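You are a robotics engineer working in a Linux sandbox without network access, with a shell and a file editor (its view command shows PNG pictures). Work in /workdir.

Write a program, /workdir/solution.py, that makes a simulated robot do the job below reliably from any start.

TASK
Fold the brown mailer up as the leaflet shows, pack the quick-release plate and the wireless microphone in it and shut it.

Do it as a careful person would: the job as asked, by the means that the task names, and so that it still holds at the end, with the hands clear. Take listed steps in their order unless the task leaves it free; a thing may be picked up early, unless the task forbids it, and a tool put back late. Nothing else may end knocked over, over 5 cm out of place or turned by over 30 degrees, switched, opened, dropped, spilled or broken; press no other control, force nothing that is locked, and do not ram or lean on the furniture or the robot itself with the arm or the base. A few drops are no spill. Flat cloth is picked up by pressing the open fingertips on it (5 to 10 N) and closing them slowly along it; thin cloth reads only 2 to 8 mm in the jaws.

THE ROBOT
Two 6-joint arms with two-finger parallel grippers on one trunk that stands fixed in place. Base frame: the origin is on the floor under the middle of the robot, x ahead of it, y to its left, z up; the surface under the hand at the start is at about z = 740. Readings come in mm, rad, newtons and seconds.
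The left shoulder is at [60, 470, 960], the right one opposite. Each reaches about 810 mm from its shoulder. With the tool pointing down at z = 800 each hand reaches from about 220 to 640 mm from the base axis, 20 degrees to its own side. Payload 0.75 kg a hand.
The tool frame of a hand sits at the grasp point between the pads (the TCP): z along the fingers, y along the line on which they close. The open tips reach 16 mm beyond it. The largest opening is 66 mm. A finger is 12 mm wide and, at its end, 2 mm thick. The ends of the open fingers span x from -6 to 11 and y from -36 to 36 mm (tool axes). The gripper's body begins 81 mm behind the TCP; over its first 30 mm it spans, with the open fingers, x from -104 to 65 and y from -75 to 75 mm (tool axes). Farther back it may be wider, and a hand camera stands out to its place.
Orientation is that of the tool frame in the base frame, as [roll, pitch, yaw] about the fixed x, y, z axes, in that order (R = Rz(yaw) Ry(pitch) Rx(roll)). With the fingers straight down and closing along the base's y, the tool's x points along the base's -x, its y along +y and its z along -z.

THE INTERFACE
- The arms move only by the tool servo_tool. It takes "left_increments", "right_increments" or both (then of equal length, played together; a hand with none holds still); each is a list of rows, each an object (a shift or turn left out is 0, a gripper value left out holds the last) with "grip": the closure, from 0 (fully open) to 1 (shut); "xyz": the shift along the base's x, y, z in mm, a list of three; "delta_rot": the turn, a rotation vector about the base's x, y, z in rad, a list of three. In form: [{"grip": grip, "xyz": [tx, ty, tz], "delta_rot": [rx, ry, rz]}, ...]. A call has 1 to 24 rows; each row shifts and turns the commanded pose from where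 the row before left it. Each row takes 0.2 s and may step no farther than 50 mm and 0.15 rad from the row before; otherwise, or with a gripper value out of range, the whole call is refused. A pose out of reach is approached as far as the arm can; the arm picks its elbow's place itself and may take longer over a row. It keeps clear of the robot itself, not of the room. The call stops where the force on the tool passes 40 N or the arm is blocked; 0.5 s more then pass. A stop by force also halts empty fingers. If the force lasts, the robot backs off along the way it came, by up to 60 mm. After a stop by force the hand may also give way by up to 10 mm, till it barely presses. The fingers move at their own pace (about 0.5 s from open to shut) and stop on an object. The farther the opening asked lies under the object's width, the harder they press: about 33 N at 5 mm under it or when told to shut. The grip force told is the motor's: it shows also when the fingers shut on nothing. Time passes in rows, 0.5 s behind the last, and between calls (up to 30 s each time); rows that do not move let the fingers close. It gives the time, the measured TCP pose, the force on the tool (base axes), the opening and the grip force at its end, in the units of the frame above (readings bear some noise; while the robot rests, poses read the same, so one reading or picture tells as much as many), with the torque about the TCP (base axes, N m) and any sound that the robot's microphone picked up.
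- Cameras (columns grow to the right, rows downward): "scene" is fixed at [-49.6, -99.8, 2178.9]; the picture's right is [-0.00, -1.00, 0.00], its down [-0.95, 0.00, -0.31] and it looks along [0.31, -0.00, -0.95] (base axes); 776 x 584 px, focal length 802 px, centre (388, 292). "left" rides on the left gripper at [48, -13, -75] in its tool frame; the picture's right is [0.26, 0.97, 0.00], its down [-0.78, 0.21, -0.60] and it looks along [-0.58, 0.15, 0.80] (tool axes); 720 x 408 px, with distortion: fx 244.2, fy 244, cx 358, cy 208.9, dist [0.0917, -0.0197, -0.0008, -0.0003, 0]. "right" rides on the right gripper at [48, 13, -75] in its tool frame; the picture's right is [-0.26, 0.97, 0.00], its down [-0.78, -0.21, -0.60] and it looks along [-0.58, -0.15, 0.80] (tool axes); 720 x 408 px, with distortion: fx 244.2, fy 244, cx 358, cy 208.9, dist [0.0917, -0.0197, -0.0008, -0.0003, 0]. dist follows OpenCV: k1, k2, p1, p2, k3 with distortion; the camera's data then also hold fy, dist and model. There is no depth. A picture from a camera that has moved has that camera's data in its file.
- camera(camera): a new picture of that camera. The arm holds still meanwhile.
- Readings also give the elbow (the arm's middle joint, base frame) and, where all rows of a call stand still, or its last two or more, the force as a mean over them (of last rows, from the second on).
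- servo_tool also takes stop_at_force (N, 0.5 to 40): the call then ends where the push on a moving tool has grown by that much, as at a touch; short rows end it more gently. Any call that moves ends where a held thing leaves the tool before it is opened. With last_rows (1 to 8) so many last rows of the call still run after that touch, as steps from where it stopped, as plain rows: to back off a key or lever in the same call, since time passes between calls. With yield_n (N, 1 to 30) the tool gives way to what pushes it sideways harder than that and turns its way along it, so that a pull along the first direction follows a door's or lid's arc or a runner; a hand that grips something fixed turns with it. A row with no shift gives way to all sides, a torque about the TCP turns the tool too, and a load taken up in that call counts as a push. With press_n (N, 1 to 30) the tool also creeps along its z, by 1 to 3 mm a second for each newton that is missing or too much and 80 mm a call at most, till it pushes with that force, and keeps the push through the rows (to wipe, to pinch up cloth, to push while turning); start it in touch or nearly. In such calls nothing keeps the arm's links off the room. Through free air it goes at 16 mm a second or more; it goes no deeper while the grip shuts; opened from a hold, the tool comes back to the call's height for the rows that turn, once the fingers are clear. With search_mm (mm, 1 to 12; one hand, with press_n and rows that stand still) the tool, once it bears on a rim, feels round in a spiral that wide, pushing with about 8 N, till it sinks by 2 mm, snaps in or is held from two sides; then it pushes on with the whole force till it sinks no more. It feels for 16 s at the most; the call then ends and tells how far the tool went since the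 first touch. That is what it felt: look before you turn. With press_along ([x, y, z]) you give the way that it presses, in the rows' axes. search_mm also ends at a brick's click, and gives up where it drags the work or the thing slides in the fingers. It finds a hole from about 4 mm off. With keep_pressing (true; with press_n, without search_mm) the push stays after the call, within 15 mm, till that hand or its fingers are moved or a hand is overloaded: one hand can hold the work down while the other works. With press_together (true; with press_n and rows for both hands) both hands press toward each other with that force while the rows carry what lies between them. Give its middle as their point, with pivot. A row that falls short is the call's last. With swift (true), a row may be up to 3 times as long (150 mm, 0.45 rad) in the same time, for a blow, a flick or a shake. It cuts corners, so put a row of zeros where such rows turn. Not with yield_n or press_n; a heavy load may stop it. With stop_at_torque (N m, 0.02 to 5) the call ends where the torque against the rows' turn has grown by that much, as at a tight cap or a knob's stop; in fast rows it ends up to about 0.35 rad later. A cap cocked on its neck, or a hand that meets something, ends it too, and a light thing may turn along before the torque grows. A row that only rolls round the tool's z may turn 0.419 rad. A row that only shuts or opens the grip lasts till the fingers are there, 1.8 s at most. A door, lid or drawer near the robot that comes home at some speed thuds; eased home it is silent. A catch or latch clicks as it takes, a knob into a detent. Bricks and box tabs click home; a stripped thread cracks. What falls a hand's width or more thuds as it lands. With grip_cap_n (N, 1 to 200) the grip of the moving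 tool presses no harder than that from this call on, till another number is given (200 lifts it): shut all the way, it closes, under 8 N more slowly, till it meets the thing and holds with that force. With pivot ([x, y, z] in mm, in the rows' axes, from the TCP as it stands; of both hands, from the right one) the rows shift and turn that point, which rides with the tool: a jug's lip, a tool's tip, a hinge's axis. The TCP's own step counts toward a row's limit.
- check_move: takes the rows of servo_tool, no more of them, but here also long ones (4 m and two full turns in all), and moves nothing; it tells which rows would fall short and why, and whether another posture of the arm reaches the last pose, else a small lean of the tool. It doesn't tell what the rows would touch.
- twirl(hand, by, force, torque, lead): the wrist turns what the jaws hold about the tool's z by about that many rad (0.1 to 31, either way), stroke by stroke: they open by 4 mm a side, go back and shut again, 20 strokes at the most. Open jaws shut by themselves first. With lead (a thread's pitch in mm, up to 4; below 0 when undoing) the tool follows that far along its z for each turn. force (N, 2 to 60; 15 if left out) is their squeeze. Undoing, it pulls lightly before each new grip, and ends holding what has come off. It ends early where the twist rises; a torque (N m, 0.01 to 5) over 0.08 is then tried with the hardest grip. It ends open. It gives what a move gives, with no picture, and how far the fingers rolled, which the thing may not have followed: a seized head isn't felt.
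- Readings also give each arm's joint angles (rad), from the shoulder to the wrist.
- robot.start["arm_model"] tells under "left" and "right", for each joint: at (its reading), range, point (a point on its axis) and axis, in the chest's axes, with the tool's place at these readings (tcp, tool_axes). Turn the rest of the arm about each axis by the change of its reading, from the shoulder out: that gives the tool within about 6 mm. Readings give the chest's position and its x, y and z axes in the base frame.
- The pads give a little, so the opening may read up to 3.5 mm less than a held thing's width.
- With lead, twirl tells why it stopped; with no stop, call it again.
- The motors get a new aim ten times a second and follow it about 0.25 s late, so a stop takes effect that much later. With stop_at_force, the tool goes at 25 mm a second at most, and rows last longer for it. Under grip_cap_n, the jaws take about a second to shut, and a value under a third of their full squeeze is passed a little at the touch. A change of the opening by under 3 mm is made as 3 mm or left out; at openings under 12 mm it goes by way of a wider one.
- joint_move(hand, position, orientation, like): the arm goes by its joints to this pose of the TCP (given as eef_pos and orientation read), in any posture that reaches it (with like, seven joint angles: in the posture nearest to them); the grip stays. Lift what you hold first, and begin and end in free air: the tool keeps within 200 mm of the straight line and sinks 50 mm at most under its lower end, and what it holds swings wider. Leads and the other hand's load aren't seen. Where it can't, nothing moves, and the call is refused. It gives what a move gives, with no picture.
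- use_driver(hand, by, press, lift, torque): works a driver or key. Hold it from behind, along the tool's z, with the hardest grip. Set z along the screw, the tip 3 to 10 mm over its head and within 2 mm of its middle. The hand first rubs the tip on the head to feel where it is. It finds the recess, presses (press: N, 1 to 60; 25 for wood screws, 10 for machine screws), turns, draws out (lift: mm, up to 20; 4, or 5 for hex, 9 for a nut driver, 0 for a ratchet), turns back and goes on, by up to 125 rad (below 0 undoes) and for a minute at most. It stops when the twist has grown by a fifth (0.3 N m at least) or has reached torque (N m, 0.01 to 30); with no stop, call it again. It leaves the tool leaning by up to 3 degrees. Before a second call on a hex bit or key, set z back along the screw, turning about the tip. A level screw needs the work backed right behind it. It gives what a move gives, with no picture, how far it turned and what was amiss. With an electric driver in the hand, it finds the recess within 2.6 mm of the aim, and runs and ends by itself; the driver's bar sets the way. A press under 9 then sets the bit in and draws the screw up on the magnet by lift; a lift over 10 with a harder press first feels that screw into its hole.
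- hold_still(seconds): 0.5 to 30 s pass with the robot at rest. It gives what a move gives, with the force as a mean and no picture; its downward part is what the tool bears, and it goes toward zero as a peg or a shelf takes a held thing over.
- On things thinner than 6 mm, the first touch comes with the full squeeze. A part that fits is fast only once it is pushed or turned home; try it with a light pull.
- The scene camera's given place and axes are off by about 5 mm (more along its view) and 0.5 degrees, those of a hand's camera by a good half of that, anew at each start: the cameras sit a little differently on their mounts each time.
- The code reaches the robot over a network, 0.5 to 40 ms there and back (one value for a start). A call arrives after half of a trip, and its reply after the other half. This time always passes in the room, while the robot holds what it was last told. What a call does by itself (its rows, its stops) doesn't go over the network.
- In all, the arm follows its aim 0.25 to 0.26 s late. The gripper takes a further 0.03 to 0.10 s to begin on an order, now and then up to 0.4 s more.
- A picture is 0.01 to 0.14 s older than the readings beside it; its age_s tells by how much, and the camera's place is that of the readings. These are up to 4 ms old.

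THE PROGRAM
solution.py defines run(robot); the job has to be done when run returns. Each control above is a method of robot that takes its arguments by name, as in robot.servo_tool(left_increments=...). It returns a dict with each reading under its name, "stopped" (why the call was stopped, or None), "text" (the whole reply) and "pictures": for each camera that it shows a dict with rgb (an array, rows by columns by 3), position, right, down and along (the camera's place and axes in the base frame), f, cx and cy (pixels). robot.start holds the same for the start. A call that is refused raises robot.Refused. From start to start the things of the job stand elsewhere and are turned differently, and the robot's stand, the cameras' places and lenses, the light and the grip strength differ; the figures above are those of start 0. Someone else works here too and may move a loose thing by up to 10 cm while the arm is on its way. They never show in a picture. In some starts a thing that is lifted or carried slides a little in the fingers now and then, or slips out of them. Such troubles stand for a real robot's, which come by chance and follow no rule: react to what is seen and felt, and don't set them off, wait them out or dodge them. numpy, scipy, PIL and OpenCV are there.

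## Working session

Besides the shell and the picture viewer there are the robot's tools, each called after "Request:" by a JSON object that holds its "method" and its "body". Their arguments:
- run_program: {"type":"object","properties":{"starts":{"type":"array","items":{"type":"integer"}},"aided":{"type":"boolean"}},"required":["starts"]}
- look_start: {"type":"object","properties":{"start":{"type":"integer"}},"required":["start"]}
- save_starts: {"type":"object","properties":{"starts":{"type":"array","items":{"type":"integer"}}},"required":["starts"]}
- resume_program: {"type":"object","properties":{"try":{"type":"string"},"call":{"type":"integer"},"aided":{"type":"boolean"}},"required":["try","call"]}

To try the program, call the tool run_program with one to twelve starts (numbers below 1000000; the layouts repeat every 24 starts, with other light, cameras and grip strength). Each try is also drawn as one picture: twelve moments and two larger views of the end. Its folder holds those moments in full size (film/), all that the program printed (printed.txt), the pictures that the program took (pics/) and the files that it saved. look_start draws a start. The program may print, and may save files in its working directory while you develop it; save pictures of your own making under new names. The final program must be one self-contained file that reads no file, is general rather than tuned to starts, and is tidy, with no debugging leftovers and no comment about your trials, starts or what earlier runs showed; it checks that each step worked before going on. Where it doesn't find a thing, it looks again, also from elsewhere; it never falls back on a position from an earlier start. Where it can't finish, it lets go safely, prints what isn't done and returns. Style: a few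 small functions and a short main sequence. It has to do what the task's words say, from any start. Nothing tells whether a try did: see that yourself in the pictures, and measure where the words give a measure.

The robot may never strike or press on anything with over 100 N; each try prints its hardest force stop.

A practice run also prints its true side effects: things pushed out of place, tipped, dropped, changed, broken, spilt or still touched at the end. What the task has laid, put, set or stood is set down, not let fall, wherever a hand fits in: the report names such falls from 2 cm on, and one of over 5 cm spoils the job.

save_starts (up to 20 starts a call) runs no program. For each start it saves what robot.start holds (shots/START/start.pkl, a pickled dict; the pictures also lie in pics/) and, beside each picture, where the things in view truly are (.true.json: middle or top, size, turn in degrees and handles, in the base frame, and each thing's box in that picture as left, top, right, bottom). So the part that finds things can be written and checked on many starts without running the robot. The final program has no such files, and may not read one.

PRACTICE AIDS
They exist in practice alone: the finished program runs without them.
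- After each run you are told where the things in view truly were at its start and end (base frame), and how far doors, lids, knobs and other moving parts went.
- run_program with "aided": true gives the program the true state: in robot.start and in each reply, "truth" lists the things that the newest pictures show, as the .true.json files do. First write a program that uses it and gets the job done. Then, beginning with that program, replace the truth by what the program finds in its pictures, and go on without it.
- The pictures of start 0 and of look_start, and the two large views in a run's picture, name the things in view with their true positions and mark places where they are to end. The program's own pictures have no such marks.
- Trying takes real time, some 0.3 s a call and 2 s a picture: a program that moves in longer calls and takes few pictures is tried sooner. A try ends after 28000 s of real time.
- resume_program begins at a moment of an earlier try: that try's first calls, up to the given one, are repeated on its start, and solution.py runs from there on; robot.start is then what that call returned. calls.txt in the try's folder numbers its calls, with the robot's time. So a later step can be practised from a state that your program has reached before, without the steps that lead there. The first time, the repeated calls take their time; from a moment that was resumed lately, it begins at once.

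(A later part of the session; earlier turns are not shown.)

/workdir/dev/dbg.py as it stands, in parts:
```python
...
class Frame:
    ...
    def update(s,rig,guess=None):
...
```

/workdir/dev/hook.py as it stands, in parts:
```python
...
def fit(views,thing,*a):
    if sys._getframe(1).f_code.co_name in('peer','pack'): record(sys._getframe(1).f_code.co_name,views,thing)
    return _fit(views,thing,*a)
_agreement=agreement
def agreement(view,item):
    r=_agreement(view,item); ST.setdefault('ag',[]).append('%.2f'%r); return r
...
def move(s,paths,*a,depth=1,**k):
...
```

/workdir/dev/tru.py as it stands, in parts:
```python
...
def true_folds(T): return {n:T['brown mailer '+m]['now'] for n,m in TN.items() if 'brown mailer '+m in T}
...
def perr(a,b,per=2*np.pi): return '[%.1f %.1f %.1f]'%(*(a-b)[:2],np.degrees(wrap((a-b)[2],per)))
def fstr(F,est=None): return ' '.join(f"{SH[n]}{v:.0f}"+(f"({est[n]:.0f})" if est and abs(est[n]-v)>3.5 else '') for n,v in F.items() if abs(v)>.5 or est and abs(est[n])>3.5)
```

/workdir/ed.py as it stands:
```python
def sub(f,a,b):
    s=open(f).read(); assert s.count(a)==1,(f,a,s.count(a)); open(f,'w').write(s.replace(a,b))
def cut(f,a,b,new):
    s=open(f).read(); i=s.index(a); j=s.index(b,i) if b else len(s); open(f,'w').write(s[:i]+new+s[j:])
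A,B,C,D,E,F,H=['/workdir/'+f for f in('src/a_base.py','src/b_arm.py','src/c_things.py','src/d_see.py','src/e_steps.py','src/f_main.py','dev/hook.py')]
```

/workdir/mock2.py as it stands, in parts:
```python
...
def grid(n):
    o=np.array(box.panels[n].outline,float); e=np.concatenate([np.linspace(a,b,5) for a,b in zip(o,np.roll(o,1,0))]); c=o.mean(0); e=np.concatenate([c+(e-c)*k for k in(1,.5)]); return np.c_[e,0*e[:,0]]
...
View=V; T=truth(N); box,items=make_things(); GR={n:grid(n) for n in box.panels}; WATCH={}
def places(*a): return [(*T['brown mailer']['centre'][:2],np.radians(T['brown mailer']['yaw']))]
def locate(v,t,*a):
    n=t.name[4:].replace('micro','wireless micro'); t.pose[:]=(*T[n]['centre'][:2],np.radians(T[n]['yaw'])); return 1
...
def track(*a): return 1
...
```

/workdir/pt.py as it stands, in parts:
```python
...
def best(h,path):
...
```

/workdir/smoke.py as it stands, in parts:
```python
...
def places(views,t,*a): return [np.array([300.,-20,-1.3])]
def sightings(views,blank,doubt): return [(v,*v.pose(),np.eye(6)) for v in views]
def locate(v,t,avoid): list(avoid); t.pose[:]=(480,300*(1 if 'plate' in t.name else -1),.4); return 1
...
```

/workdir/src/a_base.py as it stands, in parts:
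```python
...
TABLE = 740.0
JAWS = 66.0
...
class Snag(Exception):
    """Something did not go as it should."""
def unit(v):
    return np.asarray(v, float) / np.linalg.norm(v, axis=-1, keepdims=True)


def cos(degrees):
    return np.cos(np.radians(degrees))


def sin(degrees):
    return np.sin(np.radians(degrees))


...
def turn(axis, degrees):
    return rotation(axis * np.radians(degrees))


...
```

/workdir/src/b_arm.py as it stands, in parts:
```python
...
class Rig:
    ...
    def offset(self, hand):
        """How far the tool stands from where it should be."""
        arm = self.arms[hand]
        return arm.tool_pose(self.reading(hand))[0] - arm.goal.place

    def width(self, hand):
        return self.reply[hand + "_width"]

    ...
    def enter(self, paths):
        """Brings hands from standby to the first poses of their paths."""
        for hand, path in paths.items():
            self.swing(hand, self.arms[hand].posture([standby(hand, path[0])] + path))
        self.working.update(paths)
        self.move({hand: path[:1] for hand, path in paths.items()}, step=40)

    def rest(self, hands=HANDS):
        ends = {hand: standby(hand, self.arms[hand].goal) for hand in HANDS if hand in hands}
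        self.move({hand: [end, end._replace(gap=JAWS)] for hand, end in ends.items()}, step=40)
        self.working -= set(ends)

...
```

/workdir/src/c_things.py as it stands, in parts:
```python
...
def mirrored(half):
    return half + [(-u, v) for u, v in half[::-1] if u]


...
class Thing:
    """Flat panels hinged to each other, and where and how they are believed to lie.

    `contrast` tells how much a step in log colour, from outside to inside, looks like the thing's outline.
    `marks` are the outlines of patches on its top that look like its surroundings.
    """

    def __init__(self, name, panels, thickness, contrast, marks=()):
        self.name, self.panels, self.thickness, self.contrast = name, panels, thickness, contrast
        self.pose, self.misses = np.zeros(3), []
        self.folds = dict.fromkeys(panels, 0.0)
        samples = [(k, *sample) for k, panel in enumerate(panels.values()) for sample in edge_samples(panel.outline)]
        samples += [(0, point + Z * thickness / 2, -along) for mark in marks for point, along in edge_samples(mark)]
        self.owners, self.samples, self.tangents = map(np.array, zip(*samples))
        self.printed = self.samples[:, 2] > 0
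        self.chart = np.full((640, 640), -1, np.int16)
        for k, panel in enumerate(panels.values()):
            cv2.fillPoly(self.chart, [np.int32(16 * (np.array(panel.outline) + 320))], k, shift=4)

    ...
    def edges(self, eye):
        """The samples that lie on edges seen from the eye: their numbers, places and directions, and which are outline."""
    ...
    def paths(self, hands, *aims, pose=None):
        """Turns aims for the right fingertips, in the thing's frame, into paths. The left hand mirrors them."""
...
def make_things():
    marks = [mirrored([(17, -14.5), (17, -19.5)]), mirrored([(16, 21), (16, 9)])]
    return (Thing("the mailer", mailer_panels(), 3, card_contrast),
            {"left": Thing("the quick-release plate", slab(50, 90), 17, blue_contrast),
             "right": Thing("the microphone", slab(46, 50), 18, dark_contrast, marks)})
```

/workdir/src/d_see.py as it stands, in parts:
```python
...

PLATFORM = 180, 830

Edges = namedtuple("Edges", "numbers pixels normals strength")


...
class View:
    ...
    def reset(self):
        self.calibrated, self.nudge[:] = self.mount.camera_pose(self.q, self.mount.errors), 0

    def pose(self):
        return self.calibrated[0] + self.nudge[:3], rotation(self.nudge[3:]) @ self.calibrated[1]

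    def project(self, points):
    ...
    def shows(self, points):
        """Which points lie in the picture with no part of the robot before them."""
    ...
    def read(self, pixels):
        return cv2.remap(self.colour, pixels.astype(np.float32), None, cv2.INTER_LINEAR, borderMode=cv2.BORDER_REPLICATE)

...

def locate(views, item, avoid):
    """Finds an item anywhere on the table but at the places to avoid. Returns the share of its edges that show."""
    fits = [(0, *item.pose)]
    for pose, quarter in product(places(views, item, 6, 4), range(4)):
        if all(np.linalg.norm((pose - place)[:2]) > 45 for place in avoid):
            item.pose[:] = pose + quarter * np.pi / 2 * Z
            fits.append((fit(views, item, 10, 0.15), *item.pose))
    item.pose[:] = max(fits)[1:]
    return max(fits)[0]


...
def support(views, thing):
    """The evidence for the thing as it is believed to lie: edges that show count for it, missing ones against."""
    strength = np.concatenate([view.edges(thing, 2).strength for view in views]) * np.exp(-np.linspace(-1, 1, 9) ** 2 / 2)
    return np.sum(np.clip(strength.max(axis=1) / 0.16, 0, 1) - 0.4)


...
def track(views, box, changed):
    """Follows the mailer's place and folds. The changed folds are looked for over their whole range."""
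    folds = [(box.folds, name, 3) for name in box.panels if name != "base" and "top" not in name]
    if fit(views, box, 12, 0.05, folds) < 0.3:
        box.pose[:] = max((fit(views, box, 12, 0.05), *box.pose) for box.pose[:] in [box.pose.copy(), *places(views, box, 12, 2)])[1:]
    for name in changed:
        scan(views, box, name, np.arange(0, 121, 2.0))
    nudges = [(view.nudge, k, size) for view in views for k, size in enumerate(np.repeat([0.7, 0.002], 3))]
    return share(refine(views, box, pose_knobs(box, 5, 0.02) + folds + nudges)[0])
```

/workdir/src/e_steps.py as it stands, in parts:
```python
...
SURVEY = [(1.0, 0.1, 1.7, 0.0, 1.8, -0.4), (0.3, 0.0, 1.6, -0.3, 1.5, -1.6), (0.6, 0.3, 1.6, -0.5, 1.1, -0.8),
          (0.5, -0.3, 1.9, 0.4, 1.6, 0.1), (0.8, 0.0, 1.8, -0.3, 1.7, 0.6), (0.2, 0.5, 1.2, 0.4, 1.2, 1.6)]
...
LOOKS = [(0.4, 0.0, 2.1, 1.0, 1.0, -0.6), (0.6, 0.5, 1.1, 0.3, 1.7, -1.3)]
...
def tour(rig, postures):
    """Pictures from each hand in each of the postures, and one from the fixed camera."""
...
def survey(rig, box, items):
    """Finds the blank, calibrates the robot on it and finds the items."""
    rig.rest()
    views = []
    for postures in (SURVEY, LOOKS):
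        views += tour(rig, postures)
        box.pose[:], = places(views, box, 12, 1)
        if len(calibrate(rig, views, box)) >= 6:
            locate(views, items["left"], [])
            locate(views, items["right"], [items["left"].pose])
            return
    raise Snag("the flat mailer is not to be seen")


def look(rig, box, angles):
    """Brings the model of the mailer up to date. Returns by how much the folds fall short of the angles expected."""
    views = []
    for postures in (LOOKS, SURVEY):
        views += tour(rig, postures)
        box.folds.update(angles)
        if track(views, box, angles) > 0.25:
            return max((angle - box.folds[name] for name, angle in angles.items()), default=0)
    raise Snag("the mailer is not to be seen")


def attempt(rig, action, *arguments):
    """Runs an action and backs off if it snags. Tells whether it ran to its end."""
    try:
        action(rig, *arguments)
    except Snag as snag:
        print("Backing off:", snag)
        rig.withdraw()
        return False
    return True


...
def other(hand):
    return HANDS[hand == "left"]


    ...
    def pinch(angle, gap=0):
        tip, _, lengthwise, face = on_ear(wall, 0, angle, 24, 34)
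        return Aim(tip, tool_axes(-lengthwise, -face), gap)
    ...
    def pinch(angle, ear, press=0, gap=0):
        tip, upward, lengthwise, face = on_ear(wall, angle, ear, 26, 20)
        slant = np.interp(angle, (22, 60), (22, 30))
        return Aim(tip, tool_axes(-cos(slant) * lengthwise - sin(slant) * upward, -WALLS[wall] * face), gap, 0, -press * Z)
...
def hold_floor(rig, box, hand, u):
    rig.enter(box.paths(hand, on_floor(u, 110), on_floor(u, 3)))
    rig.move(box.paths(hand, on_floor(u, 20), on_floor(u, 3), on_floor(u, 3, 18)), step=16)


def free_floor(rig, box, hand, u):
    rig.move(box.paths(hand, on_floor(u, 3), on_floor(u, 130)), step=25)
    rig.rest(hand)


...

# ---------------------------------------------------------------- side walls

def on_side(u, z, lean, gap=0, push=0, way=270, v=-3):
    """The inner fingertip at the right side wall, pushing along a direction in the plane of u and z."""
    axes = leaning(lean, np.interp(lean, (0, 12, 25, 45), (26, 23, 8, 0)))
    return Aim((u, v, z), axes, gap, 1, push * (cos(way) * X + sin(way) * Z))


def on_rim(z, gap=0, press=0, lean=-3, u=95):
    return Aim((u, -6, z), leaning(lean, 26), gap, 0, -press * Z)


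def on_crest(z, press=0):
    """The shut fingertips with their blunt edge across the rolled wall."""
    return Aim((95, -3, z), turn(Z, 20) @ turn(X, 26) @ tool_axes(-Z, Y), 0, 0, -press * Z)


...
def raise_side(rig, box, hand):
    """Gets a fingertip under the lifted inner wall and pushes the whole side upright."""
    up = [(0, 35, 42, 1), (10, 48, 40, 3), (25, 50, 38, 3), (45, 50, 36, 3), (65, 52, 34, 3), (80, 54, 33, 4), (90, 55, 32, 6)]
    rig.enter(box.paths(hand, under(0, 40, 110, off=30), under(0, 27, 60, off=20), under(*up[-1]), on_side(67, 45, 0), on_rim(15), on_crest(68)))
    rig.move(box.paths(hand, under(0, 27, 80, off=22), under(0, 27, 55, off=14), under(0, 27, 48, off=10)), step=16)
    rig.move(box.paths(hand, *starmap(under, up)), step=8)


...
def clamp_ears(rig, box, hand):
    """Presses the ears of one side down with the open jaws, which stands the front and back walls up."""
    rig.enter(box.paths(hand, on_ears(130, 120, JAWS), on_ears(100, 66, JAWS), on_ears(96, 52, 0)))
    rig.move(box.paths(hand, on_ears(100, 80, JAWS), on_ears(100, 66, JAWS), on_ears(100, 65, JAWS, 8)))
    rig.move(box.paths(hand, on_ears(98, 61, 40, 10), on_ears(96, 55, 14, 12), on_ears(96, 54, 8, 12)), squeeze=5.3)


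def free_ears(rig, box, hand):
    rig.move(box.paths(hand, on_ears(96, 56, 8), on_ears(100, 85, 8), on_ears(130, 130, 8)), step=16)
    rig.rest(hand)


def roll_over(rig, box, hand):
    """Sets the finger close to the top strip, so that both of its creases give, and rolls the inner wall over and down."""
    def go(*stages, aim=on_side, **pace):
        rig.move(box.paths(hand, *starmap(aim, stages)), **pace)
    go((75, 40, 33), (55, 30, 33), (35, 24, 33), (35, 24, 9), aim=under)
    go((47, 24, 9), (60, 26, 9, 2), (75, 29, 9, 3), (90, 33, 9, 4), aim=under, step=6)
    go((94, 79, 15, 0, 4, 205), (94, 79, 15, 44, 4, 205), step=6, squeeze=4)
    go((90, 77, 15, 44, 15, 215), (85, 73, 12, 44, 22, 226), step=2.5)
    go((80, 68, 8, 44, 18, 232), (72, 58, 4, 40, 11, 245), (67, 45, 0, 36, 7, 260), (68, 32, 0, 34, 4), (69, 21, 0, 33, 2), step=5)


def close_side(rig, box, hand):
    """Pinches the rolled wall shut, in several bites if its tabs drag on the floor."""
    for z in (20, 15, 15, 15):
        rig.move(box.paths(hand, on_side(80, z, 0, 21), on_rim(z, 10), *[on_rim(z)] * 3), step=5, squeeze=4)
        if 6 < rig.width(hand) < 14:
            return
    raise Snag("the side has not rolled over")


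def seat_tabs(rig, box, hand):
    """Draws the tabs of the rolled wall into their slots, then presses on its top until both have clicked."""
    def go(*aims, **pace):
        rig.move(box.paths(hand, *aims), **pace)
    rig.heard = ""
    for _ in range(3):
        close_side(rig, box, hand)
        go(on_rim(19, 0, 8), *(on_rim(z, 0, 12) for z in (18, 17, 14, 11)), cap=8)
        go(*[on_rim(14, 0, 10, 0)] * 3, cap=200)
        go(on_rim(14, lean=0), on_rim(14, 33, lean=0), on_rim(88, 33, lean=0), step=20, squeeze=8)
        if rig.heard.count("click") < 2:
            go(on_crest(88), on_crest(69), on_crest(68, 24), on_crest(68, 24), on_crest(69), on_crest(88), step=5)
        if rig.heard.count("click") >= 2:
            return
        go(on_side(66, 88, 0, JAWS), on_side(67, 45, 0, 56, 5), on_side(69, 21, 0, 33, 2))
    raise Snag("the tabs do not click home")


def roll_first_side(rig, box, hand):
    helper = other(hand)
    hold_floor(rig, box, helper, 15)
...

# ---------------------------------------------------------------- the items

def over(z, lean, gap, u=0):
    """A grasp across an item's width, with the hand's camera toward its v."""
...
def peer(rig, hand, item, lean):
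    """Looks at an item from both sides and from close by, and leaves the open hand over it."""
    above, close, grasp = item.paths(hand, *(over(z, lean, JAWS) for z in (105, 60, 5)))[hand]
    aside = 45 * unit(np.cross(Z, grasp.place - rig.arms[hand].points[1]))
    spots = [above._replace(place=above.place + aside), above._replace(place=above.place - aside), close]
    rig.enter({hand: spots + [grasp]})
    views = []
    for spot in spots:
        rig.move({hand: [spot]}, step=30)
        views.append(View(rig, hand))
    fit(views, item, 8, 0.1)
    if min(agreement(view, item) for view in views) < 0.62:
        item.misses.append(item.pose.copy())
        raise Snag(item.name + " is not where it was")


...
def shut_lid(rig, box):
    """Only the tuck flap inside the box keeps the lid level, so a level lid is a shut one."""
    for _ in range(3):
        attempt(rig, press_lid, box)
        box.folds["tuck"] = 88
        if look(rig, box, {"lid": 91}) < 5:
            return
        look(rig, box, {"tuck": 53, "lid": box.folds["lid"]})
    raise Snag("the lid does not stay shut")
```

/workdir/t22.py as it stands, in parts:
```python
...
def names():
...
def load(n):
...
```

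```bash
cd /workdir && for s in parkL parkR packL packR; do echo "== $s"; for f in runs/07[1245]*/log.txt; do awk -v s="$s" -v f="$f" '/^# /{on=($2==s)} on&&/^  peer/{m=$2; if($3<m)m=$3; if($4<m)m=$4; print m, $2,$3,$4, substr(f,6,12), $(NF-2),$(NF-1),$NF}' $f; done | sort -n | awk '{if($1<0.78)print; else n++} END{print n" more >=0.78"}'; done; echo pack; grep -h "^  pack " runs/07[1245]*/log.txt | awk '{print $2}' | sort -n | tr '\n' ' '
```

```text
== parkL
0.02 0.91 0.91 0.02 072_start49/ [15.7 -17.2 -1.1]
0.44 0.91 0.93 0.44 072_start60/ [-30.9 15.5 -0.4]
0.65 0.75 0.65 0.93 075_start112 [-11.9 5.6 -1.4]
47 more >=0.78
== parkR
0.12 0.71 0.90 0.12 075_start95/ [-19.3 -45.6 -0.6]
0.18 0.18 0.53 0.33 075_start113 [70.6 306.4 38.8]
0.35 0.38 0.51 0.35 075_start113 [71.0 306.4 35.0]
0.39 0.53 0.39 0.59 075_start113 [13.6 5.3 83.8]
0.49 0.51 0.53 0.49 075_start113 [21.9 2.3 81.1]
0.59 0.91 0.59 0.82 075_start112 [-1.2 -2.0 -0.0]
0.60 0.94 0.60 0.82 075_start101 [2.4 2.4 0.1]
0.61 0.75 0.79 0.61 075_start113 [4.8 6.6 82.2]
0.65 0.78 0.65 0.88 074_start93/ [-3.4 -0.1 0.0]
0.70 0.84 0.70 0.82 075_start112 [-0.5 -1.3 0.0]
0.72 0.78 0.72 0.82 075_start93/ [-6.7 1.9 11.6]
0.72 0.84 0.72 0.92 071_start68/ [0.9 -1.4 1.0]
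0.72 0.88 0.72 0.78 071_start59/ [-2.5 3.5 0.5]
0.75 0.75 0.78 0.75 072_start63/ [5.6 -2.0 0.3]
0.76 0.76 0.89 0.84 072_start49/ [0.5 2.1 0.1]
0.76 0.82 0.92 0.76 075_start90/ [6.1 -0.7 3.4]
0.76 0.94 0.76 0.90 074_start61/ [-0.3 0.7 0.1]
34 more >=0.78
== packL
0.04 0.93 0.89 0.04 075_start100 [-40.3 32.1 -0.7]
30 more >=0.78
== packR
0.72 0.72 0.80 0.80 072_start56/ [2.0 1.6 -0.9]
0.72 0.72 0.80 0.84 072_start60/ [-3.6 -1.8 -2.1]
0.75 0.75 0.76 0.82 072_start64/ [3.4 -1.5 -0.2]
0.75 0.75 0.90 0.82 074_start76/ [-2.6 -1.4 0.0]
0.75 0.75 0.92 0.90 074_start77/ [2.8 1.3 -0.0]
0.77 0.77 0.88 0.88 071_start48/ [-0.4 -1.5 4.9]
22 more >=0.78
pack
0.65 0.73 0.76 0.76 0.78 0.78 0.78 0.78 0.78 0.80 0.80 0.82 0.82 0.82 0.82 0.84 0.84 0.84 0.86 0.86 0.86 0.88 0.90 0.90 0.90 0.90 0.92 0.93 0.93 0.93 0.93 0.93 0.93 0.93 0.93 0.93 0.93 0.93 0.93 0.93 0.93 0.93 0.93 0.93 0.93 0.93 0.93 0.93 0.93 0.93 0.93 0.93 0.93 0.93 
```

```bash
cd /workdir && export OMP_NUM_THREADS=1 OPENBLAS_NUM_THREADS=1; cp -r src /tmp/src_075 && cat > /tmp/e1.py <<'EOF'
from ed import *
cut(D,'def places(','def sightings(','''def from_above(views, height):
    """Each picture laid onto the grid at a height over the table, and which of the grid's points it shows."""
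    points = np.c_[GRID.reshape(-1, 2), np.full(GRID.size // 2, TABLE + height)]
    for view in views:
        shown = view.shows(points) & (unit(points - view.pose()[0])[:, 2] < -0.35)
        yield view.read(view.project(points).reshape(GRID.shape)), cv2.erode(np.uint8(shown).reshape(GRID.shape[:2]), disc(5))


def disc(radius):
    return cv2.getStructuringElement(cv2.MORPH_ELLIPSE, (2 * round(radius / CELL) + 1,) * 2)


def outline_scores(views, thing, tolerance, yaws):
    """How well the outline of a flat thing shows, for each yaw and each point of the grid."""
    maps, cover = np.zeros((16, *GRID.shape[:2]), np.float32), 1
    for colour, shown in from_above(views, thing.thickness / 2):
        by_y, by_x = np.gradient(cv2.GaussianBlur(colour, (0, 0), 0.8), CELL, axis=(0, 1))
        for k in range(16):
            strength = thing.contrast(-9 * (cos(22.5 * k) * by_x + sin(22.5 * k) * by_y))
            maps[k] += cv2.dilate(np.float32(shown * np.clip(strength, 0, 0.25)), disc(tolerance)) * shown
        cover += shown
    thing.pose[:] = 0
    _, rims, _, across, outline = thing.edges(1e5 * Z)
    rims, facings = rims[outline][::2, :2] / CELL, np.degrees(np.arctan2(across[:, 1], across[:, 0]))[outline][::2]
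    margin = int(np.linalg.norm(rims, axis=1).max()) + 1
    maps = np.pad(maps / cover, ((0, 0), (margin, margin), (margin, margin)))
    for yaw in yaws:
        corners = margin + np.rint(rims @ turn(Z, yaw)[:2, :2].T).astype(int)
        yield sum(maps[round((facing + yaw) / 22.5) % 16, j:j + cover.shape[0], i:i + cover.shape[1]]
                  for (i, j), facing in zip(corners, facings))


def print_scores(views, thing, yaws):
    """How well the pale marks on a thing's top stand out, for each yaw and each point of the grid."""
    pale, cover = 0, 1
    for colour, shown in from_above(views, thing.thickness):
        pale += shown * np.minimum(cv2.morphologyEx(colour.mean(axis=2), cv2.MORPH_TOPHAT, disc(9)), 0.25)
        cover += shown

    def mean(patch, yaw):
        inside = cv2.fillPoly(np.zeros((41, 41), np.float32), [np.int32(16 * (20 + patch @ turn(Z, yaw)[:2, :2].T / CELL))], 1, shift=4)
        return cv2.filter2D(pale / cover, -1, inside / inside.sum())
    for yaw in yaws:
        plain = np.max([mean(patch, yaw) for patch in thing.plains], axis=0)
        yield np.sqrt(np.prod([np.maximum(mean(mark, yaw) - plain, 0) for mark in thing.marks], axis=0))


def places(views, thing, tolerance, count):
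    """The best scores of a flat thing anywhere on the table, each with its pose."""
    yaws = np.linspace(-180, 180, max(36, int(np.abs(thing.samples).max() / 3)), endpoint=False)
    scores = np.array(list(outline_scores(views, thing, tolerance, yaws)))
    if thing.marks:
        scores *= 0.02 + np.array(list(print_scores(views, thing, yaws)))
    for _ in range(count):
        k, j, i = np.unravel_index(scores.argmax(), scores.shape)
        yield scores[k, j, i], np.r_[GRID[j, i], np.radians(yaws[k])]
        scores[:, np.linalg.norm(GRID - GRID[j, i], axis=2) < 50] = 0


''')
sub(D,'PLATFORM = 180, 830\n','PLATFORM = 180, 830\nCELL = 2.5\nGRID = np.stack(np.meshgrid(np.arange(20, 860, CELL), np.arange(-650, 650, CELL)), axis=-1)\n')
cut(D,'def locate(','def agreement(','''def locate(views, item, avoid):
    """Finds an item anywhere on the table but at the places to avoid."""
    fits = [(0, *item.pose)]
    for score, item.pose[:] in list(places(views, item, 6, 3 + len(avoid))):
        if all(np.linalg.norm((item.pose - place)[:2]) > 45 for place in avoid):
            fits.append((score * fit(views, item, 10, 0.15), *item.pose))
    item.pose[:] = max(fits)[1:]


''')
sub(C,'''    `marks` are the outlines of patches on its top that look like its surroundings.
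''','''    `marks` are the outlines of pale patches printed on its top, `plains` those of plain patches beside them.
''')
sub(C,'contrast, marks=()):','contrast, marks=(), plains=()):')
sub(C,'self.pose, self.misses = np.zeros(3), []','self.marks, self.plains, self.pose, self.misses = marks, plains, np.zeros(3), []')
sub(C,'''    marks = [mirrored([(17, -14.5), (17, -19.5)]), mirrored([(16, 21), (16, 9)])]
''','''    marks = [mirrored([(17, -14.5), (17, -19.5)]), mirrored([(16, 21), (16, 9)])]
    plains = [mirrored([(20, 4), (20, -9)]), *([(u - 3, 24), (u + 3, 24), (u + 3, -24), (u - 3, -24)] for u in (-26, 26))]
''')
sub(C,'dark_contrast, marks)','dark_contrast, marks, plains)')
sub(E,'box.pose[:], = places(views, box, 12, 1)','_, box.pose[:] = next(places(views, box, 12, 1))')
sub(E,'if min(agreement(view, item) for view in views) < 0.62:','if agreement(views[-1], item) < 0.62:')
sub(D,'*places(views, box, 12, 2)])','*(pose for _, pose in places(views, box, 12, 2))])')
EOF
PYTHONPATH=. python3 /tmp/e1.py; cat > t28.py <<'EOF'
from t22 import *
def job(n):
    R=Run(n); s=n+' '
    for r in R.of('locate'):
        rig,V,th,p,F=R.load(r)
        if p is None: continue
        t=time.process_time(); C=list(places(V,th,6,4)); t=time.process_time()-t; out=[]
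        for sc,c in C:
            if any(np.linalg.norm((c-a)[:2])<45 for a in r['args'][0][:1]): continue
            th.pose[:]=c; f=fit(V,th,10,.15); out.append((sc*f,sc,np.linalg.norm((th.pose-p)[:2])<12,perr(th.pose,p,np.pi)))
        g=[o for o in out if o[2]]; b=[o for o in out if not o[2]]
        s+='| %s %.1f %.1f %s'%(th.name[4:7],max(g)[1]/max(o[1] for o in b),max(g)[0]/max(b)[0],max(g)[3]) if g else '| %s MISSED %s '%(th.name[4:7],r['step'])
    r=R.of('cal')[0]; rig,V,th,p,F=R.load(r); t=time.process_time(); sc,c=next(places(V,th,12,1)); 
    print(s,'| blank',perr(c,p),'%.0fs'%(time.process_time()-t),flush=True)
if __name__=='__main__': Pool(2).map(job,names(),1)
EOF
time python3 t28.py | cut -c1-220
```

```text
071_start48 | qui 1.9 4.1 [0.2 -0.4 0.3]| mic 2.2 6.7 [2.4 1.7 0.4] | blank [-2.3 -7.2 2.4] 2s
068_start53 | qui 1.8 4.9 [1.5 0.2 -0.0]| mic 3.5 8.5 [3.1 -1.8 1.4] | blank [-9.5 -11.9 2.5] 2s
072_start57 | qui 1.9 5.0 [1.9 -0.3 0.7]| mic 2.6 7.4 [1.5 -0.0 -0.3] | blank [-3.9 6.6 0.3] 2s
074_start61 | qui 1.8 4.1 [1.1 0.8 0.3]| mic 4.4 6.5 [3.2 -0.6 2.4]| mic 1.8 4.3 [4.2 3.9 5.7] | blank [3.2 -10.5 -1.6] 2s
072_start62 | qui 1.7 5.0 [-0.3 -1.3 0.7]| mic 1.5 1.7 [-0.6 3.5 1.4] | blank [-6.3 -8.5 -1.7] 2s
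075_start68 | qui 1.8 4.4 [2.2 1.1 -0.7]| mic 1.7 5.9 [-2.4 -0.8 0.2] | blank [-5.4 -5.8 1.0] 2s
072_start49 | qui 1.6 4.9 [0.3 0.8 0.4]| mic 3.4 6.8 [4.7 1.6 -1.1]| qui 1.6 7.7 [-0.3 1.1 1.3] | blank [-9.1 -8.1 -0.8] 2s
071_start50 | qui 1.8 5.3 [0.9 -0.3 -0.4]| mic 2.1 6.0 [4.6 -0.1 -0.1] | blank [-6.4 4.1 -0.5] 2s
074_start51 | qui 1.8 8.6 [0.9 -0.1 -0.2]| mic 4.0 13.2 [0.8 1.3 0.9]| qui 1.8 7.4 [1.2 -0.0 0.5] | blank [7.3 -18.5 0.5] 2s
071_start54 | qui 1.6 5.6 [1.2 0.3 -0.1]| mic 1.6 4.8 [-2.7 -2.2 -3.2] | blank [5.2 -5.7 -0.4] 2s
072_start55 | qui 1.9 4.4 [0.1 -0.6 -0.5]| mic 3.3 11.3 [3.2 1.5 0.0] | blank [0.1 -10.4 -2.2] 2s
072_start56 | qui 1.8 7.1 [3.1 -0.4 0.7]| mic 2.9 12.8 [2.7 2.9 -2.3] | blank [2.7 9.4 2.7] 2s
075_start58 | qui 2.0 8.1 [0.3 0.3 -0.9]| mic 2.3 7.9 [-0.1 -0.6 -0.5] | blank [4.5 1.9 -0.1] 2s
071_start59 | qui 1.6 3.4 [1.1 0.9 0.7]| mic 1.9 4.0 [0.8 1.0 -0.3]| qui 1.7 3.9 [-0.6 0.0 0.1] | blank [-3.1 -8.1 0.5] 2s
072_start60 | qui 1.9 6.4 [1.5 -0.2 0.6]| mic 2.4 6.7 [6.5 -1.1 -4.7]| qui 1.9 5.9 [1.4 0.6 0.6] | blank [6.4 4.1 2.3] 2s
072_start63 | qui 1.6 6.2 [0.8 1.4 -0.2]| mic 3.7 11.2 [5.1 -3.1 0.1] | blank [18.2 3.2 0.0] 2s
072_start64 | qui 1.8 5.5 [1.3 -0.4 0.1]| mic 1.8 7.4 [0.4 -1.0 0.4] | blank [6.0 7.4 2.2] 2s
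074_start76 | qui 2.0 8.7 [1.4 1.3 -0.5]| mic 3.4 12.1 [1.2 3.1 -1.1] | blank [1.5 -5.8 1.4] 2s
074_start77 | qui 1.7 5.2 [1.0 1.2 -0.0]| mic 2.6 8.4 [4.4 2.5 -0.0] | blank [-2.0 -14.4 2.5] 2s
074_start89 | qui 1.7 6.0 [0.6 0.1 0.5]| mic 1.5 4.7 [3.7 0.1 -0.0] | blank [-7.2 13.1 -2.3] 2s
075_start90 | qui 1.7 5.5 [0.9 -1.5 0.6]| mic 2.9 5.5 [1.4 0.3 1.3] | blank [-2.0 7.0 -0.6] 2s
075_start91 | qui 1.7 4.0 [2.7 -1.7 0.2]| mic 3.9 14.6 [2.9 -0.6 1.1] | blank [21.1 9.3 -0.9] 2s
075_start93 | qui 1.6 7.0 [1.4 0.2 0.2]| mic 2.0 3.1 [-6.0 2.3 4.1] | blank [-3.3 7.6 0.2] 2s
075_start94 | qui 1.7 7.3 [0.9 0.2 -0.1]| mic 3.5 4.1 [0.9 2.1 -2.5]| qui 1.7 7.9 [0.2 1.5 1.6] | blank [13.4 9.1 -1.2] 2s
075_start100 | qui 1.8 4.7 [1.6 2.6 0.9]| mic 3.8 8.1 [1.8 1.3 -0.0]| qui 1.8 3.7 [0.8 -0.5 -0.7] | blank [-1.3 -5.8 1.2] 2s
075_start95 | qui 1.9 6.0 [0.7 0.2 0.7]| mic 2.6 8.4 [2.9 3.2 2.5]| mic 3.9 14.3 [3.4 -0.5 -0.1] | blank [-2.3 -7.0 -2.4] 2s
075_start101 | qui 1.9 4.4 [0.8 0.7 -1.1]| mic 1.5 6.5 [0.8 -0.6 0.5]| mic 1.4 5.2 [0.0 -0.1 0.4] | blank [-2.0 -4.4 -1.1] 2s
075_start103 | qui 1.8 5.5 [-0.1 0.1 0.1]| mic 2.3 5.3 [4.7 2.1 0.5]| qui 1.6 5.6 [0.1 1.0 0.2]| mic 3.8 29.9 [2.3 0.4 0.6] | blank [-7.4 -23.3 1.4] 2s
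075_start112 | qui 1.4 3.5 [2.0 -1.9 0.1]| mic 2.4 8.4 [-0.5 -2.0 0.3]| qui 1.4 3.3 [1.9 -1.0 -0.4]| mic 2.3 9.9 [-0.4 -2.3 0.3] | blank [3.5 7.2 2.2] 2s
075_start113 | qui 1.8 4.9 [1.6 0.2 0.2]| mic 2.1 2.9 [-3.2 0.2 -5.6]| mic 1.9 3.3 [-2.7 0.3 -6.6]| mic MISSED parkR | mic 2.0 2.6 [-2.7 0.3 -4.6]| mic 2.2 3.3 [-3.0 0.4 -5.5]| mic 2.0 2.7 [-2.0 0.2 -4.5] | blank [-7.2 1multiprocessing.pool.RemoteTraceback: 
"""
Traceback (most recent call last):
  File "/workdir/t28.py", line 9, in job
    if any(np.linalg.norm((c-a)[:2])<45 for a in r['args'][0][:1]): continue
                                                 ~^^^^^^^^
KeyError: 'args'
"""

The above exception was the direct cause of the following exception:

Traceback (most recent call last):
  File "/workdir/t28.py", line 15, in <module>
    if __name__=='__main__': Pool(2).map(job,names(),1)
                             ~~~~~~~~~~~^^^^^^^^^^^^^^^
KeyError: 'args'

real	2m59.842s
user	5m4.194s
sys	0m29.601s
```

```bash
cd /workdir && export OMP_NUM_THREADS=1 OPENBLAS_NUM_THREADS=1; cat > /tmp/e2.py <<'EOF'
from ed import *
cut(E,'def look(','def attempt(','''def look(rig, box, angles, shapes=({},)):
    """Brings the model of the mailer up to date, its other folds as in the shape that fits best.

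    Returns by how much the folds fall short of the angles expected.
    """
    views, pose, folds = [], box.pose.copy(), box.folds
    for postures in (LOOKS, SURVEY):
        views += tour(rig, postures)
        findings = []
        for shape in shapes:
            box.pose[:], box.folds = pose, {**folds, **angles, **shape}
            if track(views, box, angles) > 0.25:
                findings.append((support(views, box), box.pose.copy(), box.folds))
        if findings:
            _, box.pose[:], box.folds = max(findings, key=lambda finding: finding[0])
            return max((angle - box.folds[name] for name, angle in angles.items()), default=0)
    raise Snag("the mailer is not to be seen")


''')
cut(E,'def roll_over(','# ---------------------------------------------------------------- the items','''def roll_over(rig, box, hand):
    """Sets the finger close to the top strip, so that both of its creases give, and rolls the inner wall over."""
    def go(*stages, aim=on_side, **pace):
        rig.move(box.paths(hand, *starmap(aim, stages)), **pace)
    go((75, 40, 33), (55, 30, 33), (35, 24, 33), (35, 24, 9), aim=under)
    go((47, 24, 9), (60, 26, 9, 2), (75, 29, 9, 3), (90, 33, 9, 4), aim=under, step=6)
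    go((94, 79, 15, 0, 4, 205), (94, 79, 15, 44, 4, 205), step=6, squeeze=4)
    go((90, 77, 15, 44, 15, 215), (85, 73, 12, 44, 22, 226), step=2.5)
    go((80, 68, 8, 44, 18, 232), (72, 58, 4, 40, 11, 245), *TURNING_DOWN, step=5)


def roll_again(rig, box, hand):
    """Sweeps a rolled side that has sprung open upright with the outer finger, and turns it down with the inner one."""
    def behind(outer, lean, gap=JAWS, push=0, off=2):
        return on_side(98.2 + 48 * cos(outer) + off, 48 * sin(outer), lean, gap, push, outer + 90)._replace(finger=-1)
    outer = min(box.folds[hand + " outer"], 85)
    way = [behind(outer, 50, off=12), behind(outer, 50), behind(90, 35, push=5), behind(90, 20, 50, 5), behind(90, 5, 40)]
    way += starmap(on_side, TURNING_DOWN)
    rig.enter(box.paths(hand, behind(outer, 50, off=55), *way, on_rim(15), on_crest(68)))
    rig.move(box.paths(hand, *way), step=6)


def close_side(rig, box, hand):
    """Pinches the rolled wall shut, in several bites if its tabs drag on the floor."""
    for z in (20, 15, 15, 15):
        rig.move(box.paths(hand, on_side(80, z, 0, 21), on_rim(z, 10), *[on_rim(z)] * 3), step=5, squeeze=4)
        if 6 < rig.width(hand) < 14:
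            return
    raise Snag("the side has not rolled over")


def clicked(rig):
    return rig.heard.count("click") >= 2


def seat_tabs(rig, box, hand):
    """Draws the tabs of the rolled wall into their slots, and presses on its top unless both have clicked."""
    def go(*aims, **pace):
        rig.move(box.paths(hand, *aims), **pace)
    for cap in (8, 14):
        close_side(rig, box, hand)
        go(on_rim(19, 0, 8), *(on_rim(z, 0, 12) for z in (18, 17, 14, 11)), cap=cap)
        go(*[on_rim(14, 0, 10, 0)] * 3, cap=200)
        if clicked(rig):
            break
    go(on_rim(14, lean=0), on_rim(14, 33, lean=0), on_rim(88, 33, lean=0), step=20, squeeze=8)
    if not clicked(rig):
        go(on_crest(88), on_crest(69), on_crest(68, 24), on_crest(68, 24), on_crest(69), on_crest(88), step=5)


def roll_first_side(rig, box, hand):
    """Rolls up a side while the other hand holds the floor, and then the ears across the box."""
    helper, fresh = other(hand), not box.folds[hand + " top"]
    if fresh:
        hold_floor(rig, box, helper, 15)
        raise_side(rig, box, hand)
        free_floor(rig, box, helper, 15)
    clamp_ears(rig, box, helper)
    (roll_over if fresh else roll_again)(rig, box, hand)
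    seat_tabs(rig, box, hand)
    free_ears(rig, box, helper)
    rig.rest(hand)


def roll_second_side(rig, box, hand):
    """Rolls up a side while the other hand holds the box by the locked one."""
    helper, fresh = other(hand), not box.folds[hand + " top"]
    rig.enter(box.paths(helper, on_rim(110, 33, lean=0), on_rim(14, lean=0)))
    rig.move(box.paths(helper, on_rim(16, 33, lean=0)), step=16)
    rig.pinch(box.paths(helper, on_rim(16, lean=0)))
    rig.move(box.paths(helper, on_rim(14, 0, 10, 0)))
    if fresh:
        raise_side(rig, box, hand)
        box.pose[1] += rig.offset(helper)[1]
    (roll_over if fresh else roll_again)(rig, box, hand)
    seat_tabs(rig, box, hand)
    rig.move(box.paths(helper, on_rim(14, lean=0), on_rim(14, 33, lean=0), on_rim(100, 33, lean=0)), step=20, squeeze=8)
    rig.rest()


def lock_side(rig, box, hand):
    """Rolls up one side until it stands, and its tabs have clicked or go no farther however often they are pressed."""
    shapes = [{hand + " outer": outer, hand + " top": top, hand + " inner": inner}
              for outer, top, inner in ((90, 80, 100), (50, 42, 63), (45, 0, 40), (0, 0, 22))]
    shapes[0].update({"front": 89, "back": 88, hand + " front ear": 90, hand + " back ear": 90})
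    rig.heard, stood = "", 0
    for _ in range(5):
        attempt(rig, roll_second_side if box.folds[other(hand) + " top"] else roll_first_side, box, hand)
        stood += look(rig, box, {hand + " outer": 90}, shapes[:1] if clicked(rig) else shapes) < 15
        if stood >= (1 if clicked(rig) else 3):
            return
    raise Snag("the side does not lock")


''')
sub(E,'''# ---------------------------------------------------------------- side walls
''','''# ---------------------------------------------------------------- side walls

TURNING_DOWN = (67, 45, 0, 36, 7, 260), (68, 32, 0, 34, 4), (69, 21, 0, 33, 2)

''')
sub(E,'''        box.folds["tuck"] = 88
        if look(rig, box, {"lid": 91}) < 5:
            return
        look(rig, box, {"tuck": 53, "lid": box.folds["lid"]})
''','''        if look(rig, box, {"lid": 91}, ({"tuck": 88}, {"lid": 35, "tuck": 53})) < 5:
            return
''')
EOF
PYTHONPATH=. python3 /tmp/e2.py; cat > t29.py <<'EOF'
from dev.lib import *
from multiprocessing import Pool
cv2.setNumThreads(1)
def job(n):
    R=Run(n); out=[]; T=R.of('track')
    for i,r in enumerate(T):
        if r['step'] not in('lockR','lockL','shut') or len(r['views'])!=5: continue
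        rig,V,box,p,F=R.load(r)
        if r['step']=='shut':
            if 'tuck' in r['args'][0]: continue
            angles={'lid':91}; shapes=({"tuck": 88}, {"lid": 35, "tuck": 53}); hand=''
        else:
            hand={'R':'right','L':'left'}[r['step'][-1]]; angles={hand+' outer':90}
            shapes = [{hand + " outer": outer, hand + " top": top, hand + " inner": inner} for outer, top, inner in ((90, 80, 100), (50, 42, 63), (45, 0, 40), (0, 0, 22))]
            shapes[0].update({"front": 89, "back": 88, hand + " front ear": 90, hand + " back ear": 90})
            prev=[x for x in T[:i] if x['step']!=r['step']][-1]; box.folds.update({k:v for k,v in true_folds(prev['T']).items() if 'top' not in k})
        pose,folds=box.pose.copy(),box.folds; s=[]
        for shape in shapes:
            box.pose[:],box.folds=pose,{**folds,**angles,**shape}
            for v in V: v.reset()
            sh=track(V,box,angles); s.append('%.2f/%.0f(%.0f)'%(sh,support(V,box),box.folds[list(angles)[0]]))
        out.append(' '.join([n,r['step'],fstr({k:v for k,v in F.items() if (hand and k.startswith(hand) and 'ear' not in k and 'wing' not in k) or (not hand and k in('lid','tuck'))}),'|',*s]))
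    print('\n'.join(out),flush=True)
if __name__=='__main__': Pool(2).map(job,sys.argv[1:],1)
EOF
time python3 t29.py 075_start91 075_start94 072_start61 072_start51 072_start58 074_start93 075_start68 075_start103 075_start112 075_start90
```

```text
075_start91 lockR ro19 rt47 ri65 | 0.32/542(12) 0.48/958(20) 0.41/837(22) 0.42/793(19)
075_start91 lockR ro12 rt44 ri63 | 0.32/506(4) 0.49/908(13) 0.46/818(15) 0.46/821(14)
075_start91 lockR ro12 rt44 ri63 | 0.33/500(5) 0.49/907(13) 0.47/810(14) 0.45/825(14)
075_start94 lockR ro90 rt80 ri99 | 0.43/703(92) 0.26/440(91) 0.26/394(93) 0.27/405(94)
075_start94 lockR ro90 rt81 ri98 | 0.54/790(89) 0.23/185(12) 0.15/121(69) 0.19/257(33)
072_start61 lockR ro47 rt32 ri69 | 0.36/693(43) 0.45/947(45) 0.43/853(50) 0.42/839(50)
072_start61 lockR ro17 rt32 ri68 | 0.32/717(5) 0.51/1059(15) 0.47/1003(17) 0.45/1049(17)
072_start61 lockR ro16 rt32 ri68 | 0.35/679(5) 0.51/1059(16) 0.46/1014(18) 0.45/1017(17)
072_start51 lockR ro90 rt80 ri99 | 0.55/887(89) 0.28/496(89) 0.24/426(23) 0.26/434(92)
072_start51 lockL lo42 lt31 li77 | 0.50/766(37) 0.56/831(42) 0.48/740(46) 0.49/689(44)
072_start51 lockL lo16 lt31 li77 | 0.51/796(8) 0.53/889(16) 0.48/819(17) 0.48/825(18)
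072_start51 lockL lo16 lt31 li77 | 0.50/790(9) 0.50/880(17) 0.48/825(18) 0.47/835(18)
072_start58 lockR ro90 rt79 ri100 | 0.44/709(88) 0.40/661(88) 0.35/617(18) 0.38/614(85)
072_start58 lockL lo27 lt30 li76 | 0.40/700(21) 0.43/832(28) 0.40/724(29) 0.42/739(27)
072_start58 lockL lo17 lt30 li74 | 0.41/692(8) 0.45/868(17) 0.43/742(17) 0.43/755(18)
072_start58 lockL lo15 lt31 li76 | 0.41/703(5) 0.45/852(15) 0.44/720(16) 0.43/774(16)
074_start93 lockR ro90 rt82 ri98 | 0.53/890(89) 0.41/844(88) 0.38/737(21) 0.41/836(86)
074_start93 lockL lo51 lt53 li46 | 0.44/712(47) 0.50/824(52) 0.46/711(54) 0.45/682(54)
074_start93 lockL lo51 lt53 li46 | 0.44/719(47) 0.51/828(52) 0.45/739(54) 0.45/722(54)
074_start93 lockL lo51 lt53 li46 | 0.43/755(47) 0.50/846(52) 0.44/735(54) 0.44/736(53)
075_start68 lockR ro90 rt81 ri98 | 0.48/748(88) 0.39/667(88) 0.35/629(15) 0.36/660(18)
075_start68 lockL lo90 lt81 li98 | 0.50/681(90) 0.44/650(90) 0.37/635(20) 0.36/636(20)
075_start68 shut L92 T88 | 0.58/710(92) 0.53/756(91)
075_start103 lockR ro90 rt81 ri98 | 0.45/796(90) 0.35/610(90) 0.30/592(23) 0.36/637(92)
075_start103 lockL lo90 lt80 li99 | 0.46/714(88) 0.36/676(87) 0.35/629(17) 0.34/618(17)
075_start103 shut L91 T88 | 0.58/809(91) 0.50/905(89)
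075_start112 lockR ro90 rt80 ri99 | 0.49/792(90) 0.43/734(90) 0.42/676(93) 0.41/688(94)
075_start112 lockL lo90 lt81 li98 | 0.50/781(89) 0.43/730(88) 0.43/647(86) 0.41/666(86)
075_start112 shut L92 T88 | 0.57/790(92) 0.53/785(92)
075_start90 lockR ro90 rt79 ri100 | 0.51/790(89) 0.40/797(90) 0.37/674(94) 0.35/705(94)
075_start90 lockL lo90 lt80 li99 | 0.48/702(90) 0.41/669(94) 0.38/621(21) 0.42/636(93)
075_start90 shut L91 T89 | 0.48/701(104) 0.53/717(93)
real	2m51.129s
user	5m4.277s
sys	0m11.581s
```

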